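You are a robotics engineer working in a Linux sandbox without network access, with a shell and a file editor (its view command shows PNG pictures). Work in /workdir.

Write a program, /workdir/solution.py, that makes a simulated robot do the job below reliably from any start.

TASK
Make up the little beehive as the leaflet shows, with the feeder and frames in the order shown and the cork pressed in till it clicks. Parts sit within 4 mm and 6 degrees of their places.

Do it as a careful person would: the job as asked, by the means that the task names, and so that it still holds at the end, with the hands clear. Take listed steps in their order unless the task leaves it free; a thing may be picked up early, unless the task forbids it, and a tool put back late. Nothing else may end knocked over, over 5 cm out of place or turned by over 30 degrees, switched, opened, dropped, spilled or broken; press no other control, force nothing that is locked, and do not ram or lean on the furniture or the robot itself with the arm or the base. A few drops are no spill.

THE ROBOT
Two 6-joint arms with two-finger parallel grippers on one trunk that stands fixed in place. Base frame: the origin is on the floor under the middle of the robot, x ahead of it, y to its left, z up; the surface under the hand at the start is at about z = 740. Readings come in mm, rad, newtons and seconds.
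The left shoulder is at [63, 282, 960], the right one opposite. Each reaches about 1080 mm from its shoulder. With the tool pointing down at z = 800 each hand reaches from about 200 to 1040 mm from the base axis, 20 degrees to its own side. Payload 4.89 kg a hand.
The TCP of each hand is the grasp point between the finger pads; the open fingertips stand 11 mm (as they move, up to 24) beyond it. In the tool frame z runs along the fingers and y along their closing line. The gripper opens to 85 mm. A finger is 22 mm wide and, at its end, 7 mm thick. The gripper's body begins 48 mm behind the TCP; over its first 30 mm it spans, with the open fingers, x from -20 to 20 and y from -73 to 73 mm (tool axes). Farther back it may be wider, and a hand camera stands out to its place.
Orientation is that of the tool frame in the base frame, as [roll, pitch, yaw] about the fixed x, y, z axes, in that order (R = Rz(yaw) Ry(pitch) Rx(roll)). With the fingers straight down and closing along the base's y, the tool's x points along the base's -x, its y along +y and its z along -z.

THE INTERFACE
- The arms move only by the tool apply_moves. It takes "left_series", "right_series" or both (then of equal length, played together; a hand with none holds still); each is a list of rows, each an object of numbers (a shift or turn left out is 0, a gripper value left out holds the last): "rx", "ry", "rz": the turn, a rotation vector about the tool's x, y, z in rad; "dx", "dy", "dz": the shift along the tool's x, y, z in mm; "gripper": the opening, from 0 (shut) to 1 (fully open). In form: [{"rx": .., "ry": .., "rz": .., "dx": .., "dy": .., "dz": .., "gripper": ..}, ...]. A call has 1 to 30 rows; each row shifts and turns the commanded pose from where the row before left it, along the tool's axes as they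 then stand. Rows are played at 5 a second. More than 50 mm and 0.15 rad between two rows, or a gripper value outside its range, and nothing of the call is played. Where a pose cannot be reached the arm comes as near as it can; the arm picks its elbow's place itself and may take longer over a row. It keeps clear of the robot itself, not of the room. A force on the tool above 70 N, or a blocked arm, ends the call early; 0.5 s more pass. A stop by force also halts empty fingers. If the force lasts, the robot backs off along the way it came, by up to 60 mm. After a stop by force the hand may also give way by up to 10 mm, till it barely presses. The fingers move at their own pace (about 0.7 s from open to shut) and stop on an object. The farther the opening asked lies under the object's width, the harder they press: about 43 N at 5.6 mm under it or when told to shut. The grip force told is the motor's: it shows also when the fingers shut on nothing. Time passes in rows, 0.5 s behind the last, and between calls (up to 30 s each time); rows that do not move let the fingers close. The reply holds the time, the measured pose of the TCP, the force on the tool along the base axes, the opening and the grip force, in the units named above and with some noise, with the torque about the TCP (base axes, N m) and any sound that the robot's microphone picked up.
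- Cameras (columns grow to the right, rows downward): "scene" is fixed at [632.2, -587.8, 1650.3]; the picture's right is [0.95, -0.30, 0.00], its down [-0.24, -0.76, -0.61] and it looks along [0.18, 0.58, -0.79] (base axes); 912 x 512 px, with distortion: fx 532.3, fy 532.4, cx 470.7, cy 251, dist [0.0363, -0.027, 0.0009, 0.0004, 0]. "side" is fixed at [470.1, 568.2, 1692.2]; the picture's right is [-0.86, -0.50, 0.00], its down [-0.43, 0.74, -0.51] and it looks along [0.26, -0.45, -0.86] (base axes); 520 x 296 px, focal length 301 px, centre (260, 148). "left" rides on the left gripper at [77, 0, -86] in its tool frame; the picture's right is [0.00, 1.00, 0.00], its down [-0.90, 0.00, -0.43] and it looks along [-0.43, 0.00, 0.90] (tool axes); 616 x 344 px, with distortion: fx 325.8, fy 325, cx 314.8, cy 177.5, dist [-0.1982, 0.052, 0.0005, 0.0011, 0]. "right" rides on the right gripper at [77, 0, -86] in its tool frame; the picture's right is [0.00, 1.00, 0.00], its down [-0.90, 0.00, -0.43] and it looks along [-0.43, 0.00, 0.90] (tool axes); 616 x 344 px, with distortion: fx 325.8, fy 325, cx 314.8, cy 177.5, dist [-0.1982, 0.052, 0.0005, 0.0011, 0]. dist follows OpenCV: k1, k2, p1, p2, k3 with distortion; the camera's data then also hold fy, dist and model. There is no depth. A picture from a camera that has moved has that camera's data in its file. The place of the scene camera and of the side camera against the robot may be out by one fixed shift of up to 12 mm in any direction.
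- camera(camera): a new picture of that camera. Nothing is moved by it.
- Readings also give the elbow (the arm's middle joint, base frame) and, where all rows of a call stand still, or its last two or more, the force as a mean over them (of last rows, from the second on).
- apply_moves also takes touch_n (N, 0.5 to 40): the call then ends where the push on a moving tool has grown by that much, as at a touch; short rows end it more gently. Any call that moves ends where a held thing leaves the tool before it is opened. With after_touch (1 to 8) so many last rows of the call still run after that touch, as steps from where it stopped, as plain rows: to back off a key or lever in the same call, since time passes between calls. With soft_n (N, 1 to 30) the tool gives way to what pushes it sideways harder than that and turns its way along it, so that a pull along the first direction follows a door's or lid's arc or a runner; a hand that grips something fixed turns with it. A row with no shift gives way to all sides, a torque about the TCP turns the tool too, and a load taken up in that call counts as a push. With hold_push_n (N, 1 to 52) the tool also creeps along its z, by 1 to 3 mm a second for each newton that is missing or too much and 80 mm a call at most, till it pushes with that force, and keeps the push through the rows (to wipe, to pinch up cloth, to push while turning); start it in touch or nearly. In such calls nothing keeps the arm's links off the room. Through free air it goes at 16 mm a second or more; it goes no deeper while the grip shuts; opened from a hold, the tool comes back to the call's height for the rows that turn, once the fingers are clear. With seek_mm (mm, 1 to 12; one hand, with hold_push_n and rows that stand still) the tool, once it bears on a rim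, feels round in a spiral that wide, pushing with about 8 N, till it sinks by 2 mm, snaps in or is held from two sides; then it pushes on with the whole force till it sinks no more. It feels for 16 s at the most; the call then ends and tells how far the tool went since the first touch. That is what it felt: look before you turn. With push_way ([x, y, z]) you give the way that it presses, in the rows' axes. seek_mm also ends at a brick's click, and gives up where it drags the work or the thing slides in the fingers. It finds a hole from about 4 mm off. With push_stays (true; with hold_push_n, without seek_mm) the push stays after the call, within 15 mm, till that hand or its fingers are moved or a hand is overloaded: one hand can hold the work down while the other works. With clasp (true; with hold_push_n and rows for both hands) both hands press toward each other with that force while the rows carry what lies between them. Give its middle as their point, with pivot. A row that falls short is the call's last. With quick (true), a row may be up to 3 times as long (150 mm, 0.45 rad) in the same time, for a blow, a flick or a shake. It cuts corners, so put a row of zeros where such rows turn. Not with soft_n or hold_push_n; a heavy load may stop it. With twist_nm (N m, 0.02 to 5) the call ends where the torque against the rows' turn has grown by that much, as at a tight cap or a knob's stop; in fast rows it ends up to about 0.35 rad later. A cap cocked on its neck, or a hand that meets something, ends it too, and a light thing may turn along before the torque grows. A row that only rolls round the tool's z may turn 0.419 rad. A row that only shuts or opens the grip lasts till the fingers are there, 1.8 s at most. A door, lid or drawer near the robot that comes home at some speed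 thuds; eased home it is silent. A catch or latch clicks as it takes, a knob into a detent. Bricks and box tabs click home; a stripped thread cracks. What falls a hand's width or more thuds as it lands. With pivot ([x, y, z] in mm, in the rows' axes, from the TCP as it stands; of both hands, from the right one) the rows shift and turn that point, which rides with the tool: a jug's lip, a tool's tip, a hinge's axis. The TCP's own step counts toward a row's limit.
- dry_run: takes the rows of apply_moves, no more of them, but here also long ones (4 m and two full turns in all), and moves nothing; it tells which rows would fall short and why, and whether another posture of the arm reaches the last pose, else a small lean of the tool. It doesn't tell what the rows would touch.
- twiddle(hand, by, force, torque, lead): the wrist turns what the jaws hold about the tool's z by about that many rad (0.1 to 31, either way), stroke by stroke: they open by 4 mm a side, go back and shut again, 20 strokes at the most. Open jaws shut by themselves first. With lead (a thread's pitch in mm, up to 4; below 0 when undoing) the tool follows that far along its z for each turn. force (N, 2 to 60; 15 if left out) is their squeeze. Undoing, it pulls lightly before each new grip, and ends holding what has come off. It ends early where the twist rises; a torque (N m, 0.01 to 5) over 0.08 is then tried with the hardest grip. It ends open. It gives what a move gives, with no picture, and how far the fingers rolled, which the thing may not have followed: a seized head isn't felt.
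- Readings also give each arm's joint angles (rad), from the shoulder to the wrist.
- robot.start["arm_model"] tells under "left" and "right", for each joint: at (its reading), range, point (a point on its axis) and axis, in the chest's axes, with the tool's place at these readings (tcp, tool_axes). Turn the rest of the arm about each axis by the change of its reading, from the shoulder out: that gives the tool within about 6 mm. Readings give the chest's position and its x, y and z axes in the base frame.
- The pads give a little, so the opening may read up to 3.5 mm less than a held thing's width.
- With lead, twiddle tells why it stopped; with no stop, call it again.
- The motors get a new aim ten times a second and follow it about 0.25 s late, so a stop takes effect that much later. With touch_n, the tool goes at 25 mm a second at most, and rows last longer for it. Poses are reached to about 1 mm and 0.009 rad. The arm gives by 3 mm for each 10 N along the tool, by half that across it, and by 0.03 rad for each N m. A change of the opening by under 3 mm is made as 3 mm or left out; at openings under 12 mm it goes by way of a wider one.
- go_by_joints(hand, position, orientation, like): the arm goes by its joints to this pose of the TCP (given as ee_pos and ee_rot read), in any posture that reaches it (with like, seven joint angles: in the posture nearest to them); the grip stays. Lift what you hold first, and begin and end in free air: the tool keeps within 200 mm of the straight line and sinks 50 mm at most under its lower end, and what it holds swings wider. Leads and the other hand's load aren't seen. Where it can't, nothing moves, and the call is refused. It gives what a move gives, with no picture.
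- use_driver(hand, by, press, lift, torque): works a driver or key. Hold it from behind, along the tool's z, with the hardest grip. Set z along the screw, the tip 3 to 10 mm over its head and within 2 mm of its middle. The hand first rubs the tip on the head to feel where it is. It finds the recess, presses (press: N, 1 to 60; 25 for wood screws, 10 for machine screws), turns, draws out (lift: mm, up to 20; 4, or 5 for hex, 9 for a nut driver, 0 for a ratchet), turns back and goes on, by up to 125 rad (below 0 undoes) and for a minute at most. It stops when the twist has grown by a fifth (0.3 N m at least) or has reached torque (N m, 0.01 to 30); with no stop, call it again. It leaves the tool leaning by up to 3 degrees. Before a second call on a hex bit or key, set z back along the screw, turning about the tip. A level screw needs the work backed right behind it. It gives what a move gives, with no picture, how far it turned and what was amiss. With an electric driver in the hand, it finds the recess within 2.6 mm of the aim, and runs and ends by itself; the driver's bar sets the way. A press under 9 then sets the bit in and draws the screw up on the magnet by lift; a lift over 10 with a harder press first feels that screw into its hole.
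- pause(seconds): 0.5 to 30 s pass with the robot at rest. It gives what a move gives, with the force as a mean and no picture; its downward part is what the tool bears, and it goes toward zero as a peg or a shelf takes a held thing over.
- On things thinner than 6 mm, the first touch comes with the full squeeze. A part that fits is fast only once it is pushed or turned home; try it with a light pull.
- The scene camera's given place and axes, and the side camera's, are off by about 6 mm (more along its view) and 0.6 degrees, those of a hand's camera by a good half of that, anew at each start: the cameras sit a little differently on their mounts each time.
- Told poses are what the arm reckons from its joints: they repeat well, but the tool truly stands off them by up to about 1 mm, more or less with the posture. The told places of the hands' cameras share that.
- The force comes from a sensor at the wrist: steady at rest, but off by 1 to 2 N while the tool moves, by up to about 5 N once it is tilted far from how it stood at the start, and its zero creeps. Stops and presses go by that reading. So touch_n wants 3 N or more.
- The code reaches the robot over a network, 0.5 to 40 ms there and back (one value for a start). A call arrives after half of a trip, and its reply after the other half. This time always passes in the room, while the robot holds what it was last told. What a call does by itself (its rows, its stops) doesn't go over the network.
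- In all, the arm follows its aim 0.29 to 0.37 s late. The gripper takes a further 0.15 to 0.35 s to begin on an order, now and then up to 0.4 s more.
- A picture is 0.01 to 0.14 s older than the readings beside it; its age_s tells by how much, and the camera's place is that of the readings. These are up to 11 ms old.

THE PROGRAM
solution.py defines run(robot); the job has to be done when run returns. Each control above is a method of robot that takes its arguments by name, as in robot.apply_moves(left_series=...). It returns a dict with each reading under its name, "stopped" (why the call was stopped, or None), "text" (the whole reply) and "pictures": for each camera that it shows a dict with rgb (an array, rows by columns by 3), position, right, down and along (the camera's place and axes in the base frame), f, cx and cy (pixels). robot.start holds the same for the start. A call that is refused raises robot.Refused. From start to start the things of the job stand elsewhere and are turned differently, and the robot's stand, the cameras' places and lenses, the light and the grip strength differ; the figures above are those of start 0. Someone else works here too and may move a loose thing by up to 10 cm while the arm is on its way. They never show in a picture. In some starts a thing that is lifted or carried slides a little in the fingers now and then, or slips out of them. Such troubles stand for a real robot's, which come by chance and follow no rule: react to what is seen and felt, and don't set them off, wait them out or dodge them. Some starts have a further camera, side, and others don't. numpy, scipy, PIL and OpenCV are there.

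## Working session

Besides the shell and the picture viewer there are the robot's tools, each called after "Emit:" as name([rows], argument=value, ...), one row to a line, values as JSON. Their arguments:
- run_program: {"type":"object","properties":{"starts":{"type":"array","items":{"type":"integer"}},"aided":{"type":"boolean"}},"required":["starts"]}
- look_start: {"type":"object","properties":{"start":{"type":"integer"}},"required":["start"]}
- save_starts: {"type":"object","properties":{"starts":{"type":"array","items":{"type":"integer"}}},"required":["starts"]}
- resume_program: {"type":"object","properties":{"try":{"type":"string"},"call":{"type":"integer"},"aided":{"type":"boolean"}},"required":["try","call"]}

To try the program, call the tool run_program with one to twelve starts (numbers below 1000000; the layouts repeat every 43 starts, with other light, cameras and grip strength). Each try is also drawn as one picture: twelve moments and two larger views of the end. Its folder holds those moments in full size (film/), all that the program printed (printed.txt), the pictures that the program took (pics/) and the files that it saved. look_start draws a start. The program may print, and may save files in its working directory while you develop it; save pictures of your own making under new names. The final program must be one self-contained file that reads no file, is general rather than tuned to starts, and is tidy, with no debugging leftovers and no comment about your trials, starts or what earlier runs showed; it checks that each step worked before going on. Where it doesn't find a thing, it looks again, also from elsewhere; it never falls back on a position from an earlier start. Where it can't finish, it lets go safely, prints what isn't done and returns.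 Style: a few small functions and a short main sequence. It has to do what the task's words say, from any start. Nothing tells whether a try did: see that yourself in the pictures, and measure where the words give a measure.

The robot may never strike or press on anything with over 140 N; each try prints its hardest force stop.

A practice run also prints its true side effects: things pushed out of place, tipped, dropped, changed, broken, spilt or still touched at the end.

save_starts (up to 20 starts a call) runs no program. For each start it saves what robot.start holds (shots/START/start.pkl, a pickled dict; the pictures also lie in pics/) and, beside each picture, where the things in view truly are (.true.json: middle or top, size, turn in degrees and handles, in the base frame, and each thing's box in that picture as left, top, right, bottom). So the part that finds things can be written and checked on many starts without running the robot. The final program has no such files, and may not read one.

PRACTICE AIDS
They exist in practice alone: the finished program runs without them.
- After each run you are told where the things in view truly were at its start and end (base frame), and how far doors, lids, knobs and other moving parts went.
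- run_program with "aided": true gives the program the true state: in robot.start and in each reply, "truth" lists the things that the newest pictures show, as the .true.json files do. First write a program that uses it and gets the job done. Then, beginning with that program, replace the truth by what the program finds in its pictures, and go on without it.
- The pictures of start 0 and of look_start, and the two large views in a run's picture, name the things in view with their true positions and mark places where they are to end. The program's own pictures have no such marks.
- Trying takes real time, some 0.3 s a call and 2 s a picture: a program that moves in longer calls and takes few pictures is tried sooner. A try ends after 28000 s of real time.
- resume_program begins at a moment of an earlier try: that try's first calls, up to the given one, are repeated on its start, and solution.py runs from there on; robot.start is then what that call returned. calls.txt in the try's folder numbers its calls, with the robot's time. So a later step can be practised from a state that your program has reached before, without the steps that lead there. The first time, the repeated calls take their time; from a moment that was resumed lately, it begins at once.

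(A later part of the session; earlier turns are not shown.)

```bash
cd /workdir; diff -r src src_final1
```

```text
diff -r src/b_parts.py src_final1/b_parts.py
36,37c36,37
< CROWN = Shape(pine=[box(117, 82, (0, 6)), *ring(12.6, 22, (6, 22.1)), *mirror(0, box((105, 117), 82, (6, 19.2))),
<                     *mirror(1, box(105, (70, 82), (6, 19.2)))])
---
> CROWN = Shape(pine=[box(117, 82, (0, 6)), *ring(12.6, 22, (6, 23)), *mirror(0, box((105, 117), 82, (6, 20))),
>                     *mirror(1, box(105, (70, 82), (6, 20)))])
diff -r src/f_fit.py src_final1/f_fit.py
51,55c51,52
<     """Corrects the thing's pose by how it lies to the anchor within each picture. Their seams count as the anchor's."""
<     views, whole = [view.loosened() for view in views], thing.shape
<     apart = anchor.shape.distance(apply(inv(anchor.pose) @ thing.pose, whole.edges[:, 0])) > 3
<     thing.shape, thing.leeway, anchor.leeway = copy(whole), SNUG, FIXED
<     thing.shape.edges = whole.edges[apart]
---
>     """Corrects the thing's pose by how it lies to the anchor within each picture."""
>     views, thing.leeway, anchor.leeway = [view.loosened() for view in views], SNUG, FIXED
57c54
<     thing.shape, thing.leeway, anchor.leeway = whole, LEVEL, LEVEL
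---
>     thing.leeway = anchor.leeway = LEVEL
```

```bash
cd /workdir && cat src/c_steps.py src/j_job.py
```

```text
# ---------------------------------------------------------------- the leaflet's steps

class Step(NamedTuple):
    """A part and its place on an earlier part, where -x is left as seen from the entrance.

    The part fits closely from the entry height down.
    """
    name: str
    shape: Shape
    base: Shape
    place: tuple
    entry: float

    def goals(self, hive):
        return [hive.pose @ hive.seats[self.base] @ pose(self.place, rz=turn)
                for turn in range(0, 360, 30 if self.shape is CORK else 180)]

    def nearest(self, hive, part):
        return min(self.goals(hive), key=lambda goal: norm(goal - part.pose))

    def miss(self, hive, part):
        return misfit(self.shape, part.pose, self.nearest(hive, part))

    def holds(self, hive, part):
        """Whether the part sits well. No guides centre a lid, so that is trued up once unless it is nearly exact."""
        return self.miss(hive, part) < (1.8 if self.shape in LIDS and not part.trued else 2.8)


STEPS = [Step("entrance bar", BAR, FLOOR, (0, -76.2, 24), 16),
         Step("body", BODY, FLOOR, (0, 0, 40), 13),
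         Step("feeder", FEEDER, BODY, (-76, 0, 112), 13),
         Step("brood frame", BROOD, BODY, (0, 0, 112), 13),
         Step("brood frame", BROOD, BODY, (38, 0, 112), 13),
         Step("honey frame", HONEY, BODY, (-38, 0, 112), 13),
         Step("honey frame", HONEY, BODY, (76, 0, 112), 13),
         Step("crown board", CROWN, BODY, (0, 0, 115), 4),
         Step("cork", CORK, CROWN, (0, 0, 11), 12),
         Step("roof", ROOF, BODY, (0, 0, 107), 46)]


# ---------------------------------------------------------------- picking and placing

NUDGES = [(0, 0), (1.1, 0), (-1.1, 0), (2.2, 0), (-2.2, 0), (0, 1.5), (0, -1.5)]


def squared(part, tool):
    """The held part's pose if the pads have turned it square with their faces."""
    closing, pads = tool[:3, 1], pose(apply(tool @ PADS, (0, 0, 0)))
    axis = max((*part.pose[:3, :3].T, *-part.pose[:3, :3].T), key=lambda axis: axis @ closing)
    return pads @ swing(axis, closing) @ inv(pads) @ part.pose


def post(bench, hand, below):
    """Brings the other hand to where it sees the load and the point below it. Tells whether it got there.

    The bar is best seen from the side, and all else across a corner.
    """
    def awkward(bearing):
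        turn = np.radians(bearing - heading(hand.load.pose[:3, 0]))
        return abs(np.cos(turn if hand.load.shape is BAR else 2 * turn)) + abs(abs(bearing) - 70) / 80

    partner, busy = bench.partner(hand), np.vstack([Posture(hand.name, hand.pose).links, hand.pose[:3, 3]])
    for distance, bearing in product((480, 580), sorted(np.arange(30, 101, 10) * SIDE[hand.name], key=awkward)):
        T = view_pose((hand.load.middle + below) / 2, distance, bearing, 44)
        links = np.vstack([Posture(partner.name, T).links, T[:3, 3]])
        if room(partner.name, T, 85, bench.things) > 25 and norm(links[:, None] - busy, axis=2).min() > 200:
            partner.open(85)
            if partner.move([T]):
                return True
    return False


def study_load(bench, hand, posted=False):
    """Measures how the load lies in the fingers: as before, unless it has clearly slid or turned. Gives the views.

    The hand's own camera tells little of a slide along the fingers; the other hand's, if that is posted, does.
    """
    part, others = hand.load, bench.others(hand.load)
    views = [hand.look()] + [bench.partner(hand).look(hand) for _ in range(posted)]
    if hand.grasp.rough:
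        guesses, spread = [part.pose, hand.pose @ inv(hand.grasp.hold), squared(part, hand.pose)], ASKEW
    else:
        guesses, spread = [shifted(part.pose, -d * UP) for d in (0, 10) if part.shape is not CORK], SLID
    score, T = likelier(best_fit(part, [part.pose], views, others, FIRM, 12),
                        best_fit(part, guesses, views, others, spread, 30),
                        0.06 if posted or hand.grasp.rough else 0.18)
    if score > FOUND:
        part.pose, part.hold = T, inv(T) @ hand.pose
    return views


def approach(bench, hand, job):
    """Brings the hand to the job's part, and measures that twice on the way."""
    part, grasp, others = job.part, job.grasp, job.source.others
    hand.open(job.source.opening(hand.name, grasp)[0])
    down = hand.travel(part.pose @ grasp.hold @ BACK, bench.things, 0.8 * part.shape.radius)
    check(down, f"there was no way to the {part.name}")
    far = hand.look()
    check(refind(part, [far], others) < 8, f"the {part.name} had been moved")
    hand.creep([*down[1:-1], part.pose @ grasp.hold @ BACK])
    near = hand.look()
    check(refind(part, [near], others, 24) < 6, f"the {part.name} had been moved")
    if angle(part.pose[:3, 2], UP) % 90 > 1:
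        part.pose = likelier((FOUND, part.pose), resting_fit(part, [part.pose], [far, near], others), 0)[1]
    hand.settle(part.pose @ grasp.hold @ BACK)
    hand.creep([part.pose @ grasp.hold])


def let_go(hand, width):
    hand.load.hold = hand.load = None
    hand.open(width)
    hand.move([hand.pose @ BACK], 10, touch_n=8)


def grip(bench, hand, job):
    """Takes hold of the job's part and lifts it clear, or else leaves it where it was."""
    part, start, width = job.part, hand.pose, hand.opening
    hand.open(0)
    hand.load, hand.grasp, part.hold = part, copy(job.grasp), inv(part.pose) @ start
    hand.grasp.rough |= not upright(part.pose)
    if abs(hand.opening - job.grasp.width) > 6 or not hand.move([shifted(start, job.source.lift)], 10, touch_n=14):
        if hand.opening > 4:
            hand.move([start], 10, touch_n=8)
        let_go(hand, width)
        raise Stuck(f"the {part.name} did not come along")
    study_load(bench, hand)


def drag(hand, job):
    """Bears on the job's part with the shut fingertips and slides it over the table."""
    target = job.targets()[0].pose
    check(not hand.move([shifted(hand.pose, -10 * UP)], 2, touch_n=3), f"the {job.part.name} was not felt")
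    hand.press(8, [shifted(hand.pose, target[:3, 3] - job.source.pose[:3, 3])])
    hand.move([shifted(hand.pose, 50 * UP)], 10)
    job.part.pose = target


def carry(bench, hand, sites):
    """Takes the load to above a site that suits its hold, or else the planned hold. Gives it and the stops down."""
    for held, choice in zip((hand.held, hand.grasp), tee(sites)):
        for site in islice((site for site in choice if site.cost(hand.name, held) < np.inf), 12):
            down = hand.travel(shifted(site.pose, site.lift) @ held.hold, bench.things)
            if down:
                return site, down
    raise Stuck(f"there was no way to set the {hand.load.name} down")


def touch_down(hand, T, height, touch=4):
    """Lowers the load from this height over its pose T till it bears on something."""
    with suppress(Stuck):
        hand.settle(shifted(T, height * UP) @ hand.load.hold)
        hand.move([shifted(T, -7 * UP) @ hand.load.hold], 2, touch_n=touch)
    check(hand.opening > 4, f"the {hand.load.name} slipped out")


def release(bench, hand, site):
    let_go(hand, site.opening(hand.name, hand.held)[0] or hand.grasp.openings[-1])
    bench.partner(hand).park(bench.things)


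def set_aside(bench, hand, sites):
    """Sets the load on one of the sites and lets go."""
    part, (site, down) = hand.load, carry(bench, hand, sites)
    study_load(bench, hand, hand.grasp.rough and post(bench, hand, apply(site.pose, part.shape.middle)))
    hand.creep([*down[1:-1], shifted(site.pose, 18 * UP) @ part.hold])
    touch_down(hand, site.pose, 18)
    release(bench, hand, site)
    part.pose = site.pose


def watch(bench, hand, posted):
    """Measures the load and the hive, with the other hand's help if that is posted. Tells how far the hive moved."""
    views = study_load(bench, hand, posted)
    moved = refind(bench.hive, views, bench.others(bench.hive))
    if posted:
        align(bench.hive, hand.load, views, bench.things)
    return moved


def hover(bench, hand, step):
    """Brings the load to just above its place. Gives the site, its pose in the hive and if the other hand watches."""
    part, hive = hand.load, bench.hive
    for _ in range(3):
        bench.partner(hand).park(bench.others(part))
        sites = [Site(part.shape, T, bench.others(part)) for T in step.goals(hive)]
        site, down = carry(bench, hand, sorted(sites, key=lambda site: site.cost(hand.name, hand.held)))
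        place, posted = inv(hive.pose) @ site.pose, part.shape is not CORK and post(bench, hand, hive.middle)
        if watch(bench, hand, posted) < 12:
            stops = (shifted(hive.pose @ place, lift) @ part.hold for lift in (site.lift, (step.entry + 7) * UP))
            hand.creep([*down[1:-1], *stops])
            return site, place, posted
    raise Stuck("the hive kept moving")


def seat(bench, hand, step):
    """Sets the load into its place in the hive and lets go. The cork's cone needs a push to centre it."""
    def rise():
        return np.abs(apply(part.pose - hive.pose @ place, part.shape.corners))[:, 2].max()

    part, hive = hand.load, bench.hive
    site, place, posted = hover(bench, hand, step)
    for nudge in NUDGES:
        check(watch(bench, hand, posted) < 12, "the hive moved")
        along = nudge[::-1] if part.shape in FRAMES else nudge
        touch_down(hand, hive.pose @ place @ pose((*along, 0)), step.entry + 4, 14 if part.shape is CORK else 4)
        if rise() > 2:
            watch(bench, hand, posted)
        if rise() < 6.5:
            release(bench, hand, site)
            return
        above = hive.pose @ shifted(place, (step.entry + 7) * UP)
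        hand.creep([shifted(hand.pose, (step.entry + 4) * UP), above @ part.hold], 14)
        posted = posted or post(bench, hand, hive.middle)
    raise Stuck(f"the {part.name} did not go in")


def press_home(bench, hand, cork):
    """Presses on the cork with the shut fingertips till it has clicked."""
    top = apply(cork.pose, (0, 0, CORK.high[2]))
    T = shifted(hand.pose, top - apply(hand.pose, (0, 0, fingertip(0))))
    check(hand.go(shifted(T, 25 * UP), bench.things), "there was no way to the cork")
    hand.open(0)
    hand.move([shifted(T, -4 * UP)], 3, touch_n=4)
    for force in (20, 36, 52):
        hand.press(force, wait=10)
        if bench.clicks > bench.earlier_clicks:
            break
    hand.move([shifted(T, 60 * UP)], 10)
    check(bench.clicks, "the cork did not click")


def verify(bench, hand, step, part):
    """Looks from several sides. Tells whether the part sits in its place."""
    hive, others = bench.hive, bench.others(part)
    if part.shape in LIDS:
        views = bench.circle(hive.middle + 20 * UP, 460, (-80, 0, 80))
    else:
        distance = 220 + 1.2 * part.shape.radius
        views = [view for turn in (-45, 45) for view in hand.view(part.middle, distance, turn, bench.things)]
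    refind(hive, views, bench.others(hive))
    part.pose = step.nearest(hive, part)
    score, T = likelier(best_fit(part, [part.pose], views, others, SNUG), stance_fit(part, views, others), 0.1)
    check(score > 0.45, f"the {part.name} was not seen in its place")
    part.pose = T
    align(hive, part, views, bench.things)
    return step.holds(hive, part)


def put_down(bench, hand):
    """Sets the load on a spare place, in any stance that its hold allows; failing that, right where it is."""
    part, others = hand.load, bench.others(hand.load)
    hand.grasp, lift = Grasp(part.hold, round(hand.opening), 7, 0, True), headway(part.shape, part.pose, others)
    with suppress(Stuck):
        bench.partner(hand).park(others)
        hand.creep([shifted(hand.pose, 20 * UP if lift is None else lift)], 14)
        sites = (site for stance in stances(part.shape)
                 for site in spare_sites(part.shape, stance, bench.area, others)[:600:5])
        set_aside(bench, hand, sites)
    if hand.load and hand.opening > 4:
        hand.move([shifted(hand.pose, (TABLE - 20 - lowest(part.shape, part.pose)) * UP)], 10, touch_n=4)


def recover(bench):
    """Puts down what a hand still holds and brings both hands clear."""
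    for hand in bench.hands.values():
        if hand.load and hand.opening > 4:
            put_down(bench, hand)
        if hand.load:
            let_go(hand, min(85, hand.opening + 14))
    for hand in bench.hands.values():
        hand.park(bench.things)


# ---------------------------------------------------------------- the job

def finish(bench, hand, step, part):
    """Counts a part that has been put in to the hive, if it sits well."""
    if part.shape is CORK:
        press_home(bench, hand, part)
    if not verify(bench, hand, step, part):
        return False
    bench.loose.remove(part)
    bench.hive.add(part)
    return True


def choose_job(bench, step, parts):
    bulk, scene = Thing("", BULK, bench.hive.pose), (bench.things, bench.loose, bench.area)
    job = (step.shape is BODY and early_job(bulk, *scene)
           or cheapest(next_job(part, step.goals(bench.hive), *scene) for part in parts))
    check(job, f"there was no way to take the {step.name}")
    return job


def carry_out(bench, hand, step, job):
    """Does the job. A lid that sits nearly right is only shifted by its measured miss."""
    part, miss = job.part, step.miss(bench.hive, job.part)
    correction = inv(part.pose) @ step.nearest(bench.hive, part)
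    approach(bench, hand, job)
    if not job.grasp.width:
        drag(hand, job)
    elif job.final and part.shape in LIDS and miss < 6:
        site, part.trued = Site(part.shape, part.pose @ correction, job.source.others), True
        grip(bench, hand, job)
        set_aside(bench, hand, [site])
    else:
        grip(bench, hand, job)
        seat(bench, hand, step) if job.final else set_aside(bench, hand, job.targets())
    check(job.final or bench.inspect(part)[0] > SURE, f"the {part.name} did not stay as it was put")


def advance(bench, step):
    """Moves one part toward the step. Tells whether the step is then done."""
    parts = [part for part in bench.loose if part.shape is step.shape]
    for part in parts:
        if step.holds(bench.hive, part):
            bench.handled = part
            return finish(bench, bench.take(min(SIDE, key=lambda name: norm(part.middle - arm_base(name)))), step, part)
    job = choose_job(bench, step, parts)
    hand, part = bench.take(job.hand), job.part
    bench.handled, bench.earlier_clicks = part, bench.clicks
    part.failed.append((job.hand, job.grasp))
    carry_out(bench, hand, step, job)
    part.failed.pop()
    return job.final and finish(bench, hand, step, part)


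def do_step(bench, step):
    """Works at the step till it is done, and looks the table over anew after each trouble."""
    trouble = "too many tries"
    for _ in range(16):
        try:
            if not bench.known:
                bench.survey()
            if advance(bench, step):
                return
        except Stuck as stuck:
            trouble, bench.known = stuck, False
            recover(bench)
    raise Stuck(trouble)


def run(robot):
    bench, left = Bench(robot), list(STEPS)
    try:
        while left:
            do_step(bench, left[0])
            del left[0]
    except (Stuck, robot.Refused) as trouble:
        print(f"Not done: {', '.join(step.name for step in left)} ({trouble}).")
    with suppress(Stuck):
        recover(bench)
```

```bash
cd /workdir && cat src/h_hand.py src/i_bench.py
```

```text
# ---------------------------------------------------------------- the hands

class Stuck(Exception):
    """A step did not work out."""


def check(worked, trouble):
    if not worked:
        raise Stuck(trouble)


class Hand:
    """One arm with its gripper, its camera and the part that it holds."""

    def __init__(self, robot, name):
        self.robot, self.name, self.reply = robot, name, robot.start
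        self.lens, self.heard, self.rest = Lens(MOUNT), [], rest_pose(name)
        self.load = self.grasp = None

    @property
    def pose(self):
        return pose(self.reply[f"{self.name}_ee_pos"], *np.degrees(self.reply[f"{self.name}_ee_rot"]))

    @property
    def opening(self):
        return self.reply[f"{self.name}_opening"]

    @property
    def held(self):
        """The grasp as the load now lies in it."""
        return self.grasp.at(self.load.hold)

    def play(self, rows, **options):
        """Plays the rows. Tells whether they all ran."""
        try:
            self.reply = self.robot.apply_moves(**{f"{self.name}_series": rows}, **options)
        except self.robot.Refused as refusal:
            raise Stuck(refusal) from refusal
        self.heard.append(self.reply.get("heard") or "")
        if self.load:
            self.load.pose = self.pose @ inv(self.load.hold)
        return not self.reply["stopped"]

    def reaches(self, rows):
        return "fall short" not in self.robot.dry_run(**{f"{self.name}_series": rows})["text"]

    def move(self, stops, step=32, **options):
        """Moves through the stops; unless it feels its way, only while no row falls short. Tells whether all ran."""
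        poses = [self.pose, *through(self.name, [self.pose, *stops], step, self.load)]
        rows = [dict(zip(("dx", "dy", "dz", "rx", "ry", "rz"), untwist(inv(A) @ B).tolist()))
                for A, B in zip(poses, poses[1:])] + [{}, {}]
        calls = (rows[first:first + 30] for first in range(0, len(rows), 30))
        return all((options or self.reaches(call)) and self.play(call, **options) for call in calls)

    def off(self, T):
        return norm(self.pose[:3, 3] - T[:3, 3])

    def creep(self, stops, touch=5):
        """Moves slowly through the stops, where nothing is to be touched."""
        check(self.move(stops, 10, touch_n=touch), "something was in the way")
        check(self.off(stops[-1]) < 6, "the arm fell short")

    def settle(self, T):
        for _ in range(3):
            if self.off(T) > 0.4 or norm(untwist(inv(self.pose) @ T)[3:]) > 0.004:
                self.creep([T])
        check(self.off(T) < 2, "the arm fell short")

    def open(self, width):
        self.play([{"gripper": width / 85}])

    def press(self, force, stops=(), wait=0):
        """Bears down with this force, while it moves through the stops or waits for so many rows."""
        options = {"hold_push_n": force, "push_way": (-self.pose[2, :3]).tolist()}
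        return self.move(stops, 4, **options) if stops else self.play([{}] * wait, **options)

    def look(self, past=None):
        """A picture, without this hand's fingers and without the hand that it looks past."""
        view = View(self.robot.camera(camera=self.name)["pictures"][self.name], self.lens, self.pose, self.opening)
        if past:
            view.mask(apply(past.pose, solid) for solid in gripper(round(past.opening)).solids["black"])
        return view

    def travel(self, T, things, above=0):
        """Goes over the things till it is above T. Gives the stops that lead down to T, or None if it has no way."""
        way = route(self.name, self.pose, T, self.opening, [t for t in things if t is not self.load], self.load, above)
        if way:
            check(self.move(way[0], 24 if self.load else 32), "the arm was stopped on its way")
        return way and [way[0][-1], *way[1]]

    def go(self, T, things):
        down = self.travel(T, things)
        if down and self.off(T) > 3:
            self.creep(down[1:] or [T])
        return bool(down)

    def park(self, things):
        """Goes to the resting place. If no way is known it first feels its way up, if need be toward its own side."""
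        with suppress(Stuck):
            if self.off(self.rest) < 10 or things and self.go(self.rest, things):
                return
        for aside in (0, 0.5, 1):
            if (rise := self.rest[2, 3] - self.pose[2, 3]) > 30:
                stops = climb(self.name, self.pose, rise, 0)[1:]
                self.move([shifted(T, (0, aside * SIDE[self.name] * (T - self.pose)[2, 3], 0)) for T in stops],
                          10, touch_n=20)
        check(self.pose[2, 3] > self.rest[2, 3] - 60 and self.move([self.rest]),
              f"the {self.name} hand could not get clear")

    def view(self, target, distance, turn, things):
        """A picture of the target from about this angle round it, if there is a way to take one."""
        ahead = heading(target - arm_base(self.name))
        for slant, share in product((36, 46, 24), (1, 0.5, 0)):
            T = view_pose(target, distance, ahead + share * turn, slant)
            if room(self.name, T, self.opening, things) > 20 and self.go(T, things):
                return [self.look()]
        return []


# ---------------------------------------------------------------- knowing the table

FOUND, SURE = 0.3, 0.55
FIELD = (340, -700), (1300, 700)
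LARGE = "body", "roof", "hive", "holder", "crown board"
SMALL = "leaflet", "honey frame", "brood frame", "feeder", "entrance bar", "cork"
SURVEY = [((560, 380), 0, 6), ((940, 360), 0, 24), ((880, 40), -15, 28), ((600, 40), -20, 8)]


class Hive(Thing):
    """The floor with all that is built on it. Its parts' seats face the entrance, whichever way round they went in."""

    def __init__(self):
        super().__init__("hive", FLOOR)
        self.seats = {FLOOR: np.eye(4)}

    def add(self, part):
        seat = inv(self.pose) @ part.pose
        self.seats[part.shape] = seat @ pose(rz=180 * (seat[0, 0] < 0))
        solids = {colour: list(group) for colour, group in self.shape.solids.items()}
        for colour, group in part.shape.solids.items():
            solids.setdefault(colour, []).extend(apply(seat, solid) for solid in group)
        self.shape = Shape(**solids)


def misfit(shape, A, B):
    """How far two poses of a shape lie apart, in mm or, if that is more, in degrees; short axes count less."""
    axes, weights = (2,) if shape is CORK else (0, 1, 2), np.minimum(1, (shape.high - shape.low) / 50)
    return max(norm(apply(A - B, shape.middle)), *(weights[k] * angle(A[:3, k], B[:3, k]) for k in axes))


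def enough(thing):
    """The least agreement at which a thing counts as found; where only edges tell, chance gives more."""
    return 0.46 if thing.shaded else FOUND


def refind(thing, views, others, reach=14):
    """Corrects the thing's pose by the views, which are also searched round about. Tells how far it has moved."""
    if sum(len(view.edges(thing, others)) for view in views) < 40:
        return 0
    before, far = thing.pose, thing.shape.radius + 130
    maps = Maps(views, thing.middle - far, thing.middle + far)
    turns = [0] if thing.shape is CORK else range(-40, 41, 4)
    guesses = [before, *maps.search(thing.shape, shifted(before, -thing.middle * (1, 1, 0)), turns, 4)]
    score, T = likelier(best_fit(thing, [before], views, others, SNUG, reach),
                        best_fit(thing, guesses, views, others, LEVEL, reach))
    check(score > enough(thing), f"the {thing.name} was not where it had been")
    thing.pose = T
    return misfit(thing.shape, before, T)


def spot(thing, maps, found):
    """The agreement and the pose of the thing's likeliest place on the table, among those already found."""
    shape, views = thing.shape, maps.views
    holders = [other.pose for other in found if other.shape is HOLDER and shape in FRAMES]
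    slots = [T @ pose((44 * k, 0, 109)) for T in holders for k in range(-2, 3)]
    held = best_fit(thing, [T for T in slots if gap(shape, T, found) > -4], views, found, LEVEL)
    if held[0] > 0.45:
        return held
    turns = {"cork": [0], "hive": range(0, 360, 4), "leaflet": range(-150, -30, 3)}.get(thing.name, range(0, 180, 4))
    if thing.shaded:  # the grown hive looks much the same from behind
        turns = heading(thing.pose[:3, 0]) + np.arange(-60, 61, 4)
    guesses = maps.search(shape, stances(shape)[0], turns, 4)
    if shape in FRAMES:
        guesses += [G @ pose(shape.middle) @ pose(rx=turn) @ pose(-shape.middle)
                    for G in maps.search(shape, stances(shape)[1], range(0, 360, 5), 3) for turn in (0, 180)]
    if shape is LEAFLET:
        guesses = [G @ pose((k, 0, 0)) for G in guesses for k in range(-168, 169, 24)]
    guesses += [thing.pose] * (thing.pose is not None)
    return max(held, resting_fit(thing, guesses, views, found), key=lambda fit: fit[0])


class Bench:
    """The two hands, and the things on the table as far as they are known."""

    def __init__(self, robot):
        self.hands, self.hive, self.area, self.surveys = {name: Hand(robot, name) for name in SIDE}, Hive(), None, 0
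        self.known, self.handled, self.earlier_clicks = False, None, 0
        self.loose = [Thing(step.name, step.shape) for step in STEPS]
        self.fixtures = [self.hive, Thing("holder", HOLDER), Thing("leaflet", LEAFLET)]

    @property
    def things(self):
        return [thing for thing in self.fixtures + self.loose if thing.pose is not None]

    @property
    def clicks(self):
        return sum("snap" in sound for hand in self.hands.values() for sound in hand.heard)

    def others(self, *things):
        return [thing for thing in self.things if thing not in things]

    def partner(self, hand):
        return next(other for other in self.hands.values() if other is not hand)

    def take(self, name):
        """The named hand, with the other one out of its way."""
        self.partner(self.hands[name]).park(self.things)
        return self.hands[name]

    def overview(self):
        """Pictures of the whole table, each time from somewhat other places."""
        views, aside = [], (0, 12, -12)[self.surveys % 3]
        for name, side in SIDE.items():
            self.hands[name].park(self.things)
            hand = self.take(name)
            for (x, y), bearing, slant in SURVEY:
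                target = x - abs(aside), (y + 3 * aside) * side, TABLE
                hand.move([view_pose(target, 520, (bearing + aside) * side, slant)])
                views.append(hand.look())
        self.surveys += 1
        return views

    def circle(self, target, distance, bearings):
        """Pictures of the target along these bearings, each by the hand on that side."""
        views = []
        for bearing in bearings:
            hand = self.take("left" if target[1] > 0.5 * distance * np.sin(np.radians(bearing)) else "right")
            views += hand.view(target, distance, bearing - heading(target - arm_base(hand.name)), self.things)
        return views

    def inspect(self, part):
        """Looks closely from three sides to tell just how a loose part lies. Gives the agreement and the views."""
        turn = 20 * (self.surveys % 3 - 1)
        views = self.circle(part.middle, 220 + 1.2 * part.shape.radius, (turn - 80, turn, turn + 80))
        score, T = stance_fit(part, views, self.others(part))
        part.pose = T if score > FOUND else part.pose
        return score, views

    def hunt(self, part, guesses, views):
        """Searches round the part's last place for it, however it may lie by now."""
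        centre, others, best = np.r_[part.middle[:2], TABLE + 90], self.others(part), (0.4, part.pose)
        views = views + self.circle(centre, 430, np.arange(-125, 126, 50) + 16 * (self.surveys % 3 - 1))
        for _ in range(3):
            space = Space(part.shape, views, others, centre - (300, 300, 96), centre + (300, 300, 180))
            score, T = best_fit(part, guesses + space.search(30), views, others, LOOSE)
            if score:
                part.pose = T
                score, close = self.inspect(part)
                best, views = likelier(best, (score, part.pose), 0), views + close
            if not score or best[0] > SURE:
                break
        part.pose = best[1]
        check(best[0] > 0.4, f"the {part.name} was not found")

    def unmoved(self, views):
        """The things that the views plainly show where they were."""
        found = []
        for thing in self.others(self.handled):
            score, T = best_fit(thing, [thing.pose], views, self.others(thing), SNUG)
            if score > (0.72 if thing.shape is BAR else SURE):
                thing.pose = T
                found.append(thing)
        return found

    def identify(self, names, views, found):
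        """Finds the things of these names that are not yet found. Gives a guess for each part that is in doubt."""
        maps, doubts = Maps(views, *FIELD), {}
        for thing in [t for name in names for t in self.fixtures + self.loose if t.name == name and t not in found]:
            score, T = spot(thing, maps, found)
            seen_before = self.area is not None and thing.pose is not None
            if seen_before and thing in self.loose and (score < 0.7 or thing is self.handled):
                doubts[thing] = [T] * (T is not None)
            elif score > enough(thing):
                thing.pose = T
                found.append(thing)
        return doubts

    def calibrate(self, views, things):
        """Learns each camera's error on its mount from the things' edges, and its colours from the floor and table."""
        lenses = [hand.lens for hand in self.hands.values()]
        others = [thing for thing in things if thing is not self.hive]
        adjust(things, views, things, (8, 6, 4, 3, 2), lenses)
        for lens in lenses:
            own = [view for view in views if view.lens is lens]
            skins = [view.skin(self.hive, others) for view in own]
            wood = np.vstack([shades[colours == "pine"] for shades, colours in skins])
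            if len(wood):
                lens.cast, lens.doubt = lens.cast + np.float32(np.median(tint(wood), 0) - (0.18, 0, -0.32)), 0.02
                lens.table = np.percentile(np.concatenate([view.ground(self.hive, others) for view in own]), 60)

    def learn(self, views):
        """Finds the things for the first time, and with them learns the cameras and the extent of the table."""
        found = []
        self.identify(LARGE, views, found)
        check(self.hive in found, "the hive's floor was not found")
        self.calibrate(views, found)
        self.identify(SMALL, views, found)
        for name, turn in product(reversed(SIDE), (-70, 70)):
            views += self.take(name).view(self.hive.middle, 300, turn, found)
        self.calibrate(views, [thing for thing in found if thing.shape is not LEAFLET])
        self.area, self.hive.shaded = work_area(found), True

    def survey(self):
        """Looks the table over, and finds whatever has been moved or has fallen."""
        views = self.overview()
        if self.area is None:
            self.learn(views)
        else:
            for part, guesses in self.identify(LARGE + SMALL, views, self.unmoved(views)).items():
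                self.hunt(part, guesses, views)
        missing = [thing.name for thing in self.fixtures + self.loose if thing.pose is None]
        check(not missing, f"not found: {', '.join(missing)}")
        self.known, self.handled = True, None
```

```bash
cd /workdir && sed -i 's/< (1.8 if self.shape in LIDS/< (1.5 if self.shape in LIDS/' src/c_steps.py && python build.py && awk 'length > 120 {print FILENAME": "FNR": "length}' solution.py; sed -n 44,62p src/f_fit.py; python -c "import solution" && wc -l solution.py
```

```text
                                   weighted @ offsets - 4 * moved / spread ** 2)
        moved += step
        for unknown, x in zip(unknowns, step.reshape(-1, 6)):
            unknown.nudge(x)


def align(thing, anchor, views, scene):
    """Corrects the thing's pose by how it lies to the anchor within each picture. Their seams count as the anchor's."""
    views, whole = [view.loosened() for view in views], thing.shape
    apart = anchor.shape.distance(apply(inv(anchor.pose) @ thing.pose, whole.edges[:, 0])) > 3
    thing.shape, thing.leeway, anchor.leeway = copy(whole), SNUG, FIXED
    thing.shape.edges = whole.edges[apart]
    adjust([thing, anchor], views, scene, (4, 3, 2), [view.lens for view in views])
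    thing.shape, thing.leeway, anchor.leeway = whole, LEVEL, LEVEL


def lock_on(thing, views, scene, reach=14):
    """Moves the thing, within its leeway, to where most of its edges meet edges of the pictures."""
    found = edges_of([thing], views, scene, reach)
1943 solution.py
```

```bash
cd /workdir && cp solution.py final_v2.py && rm -rf src_final2 && cp -r src src_final2
```

```text
(no output)
```

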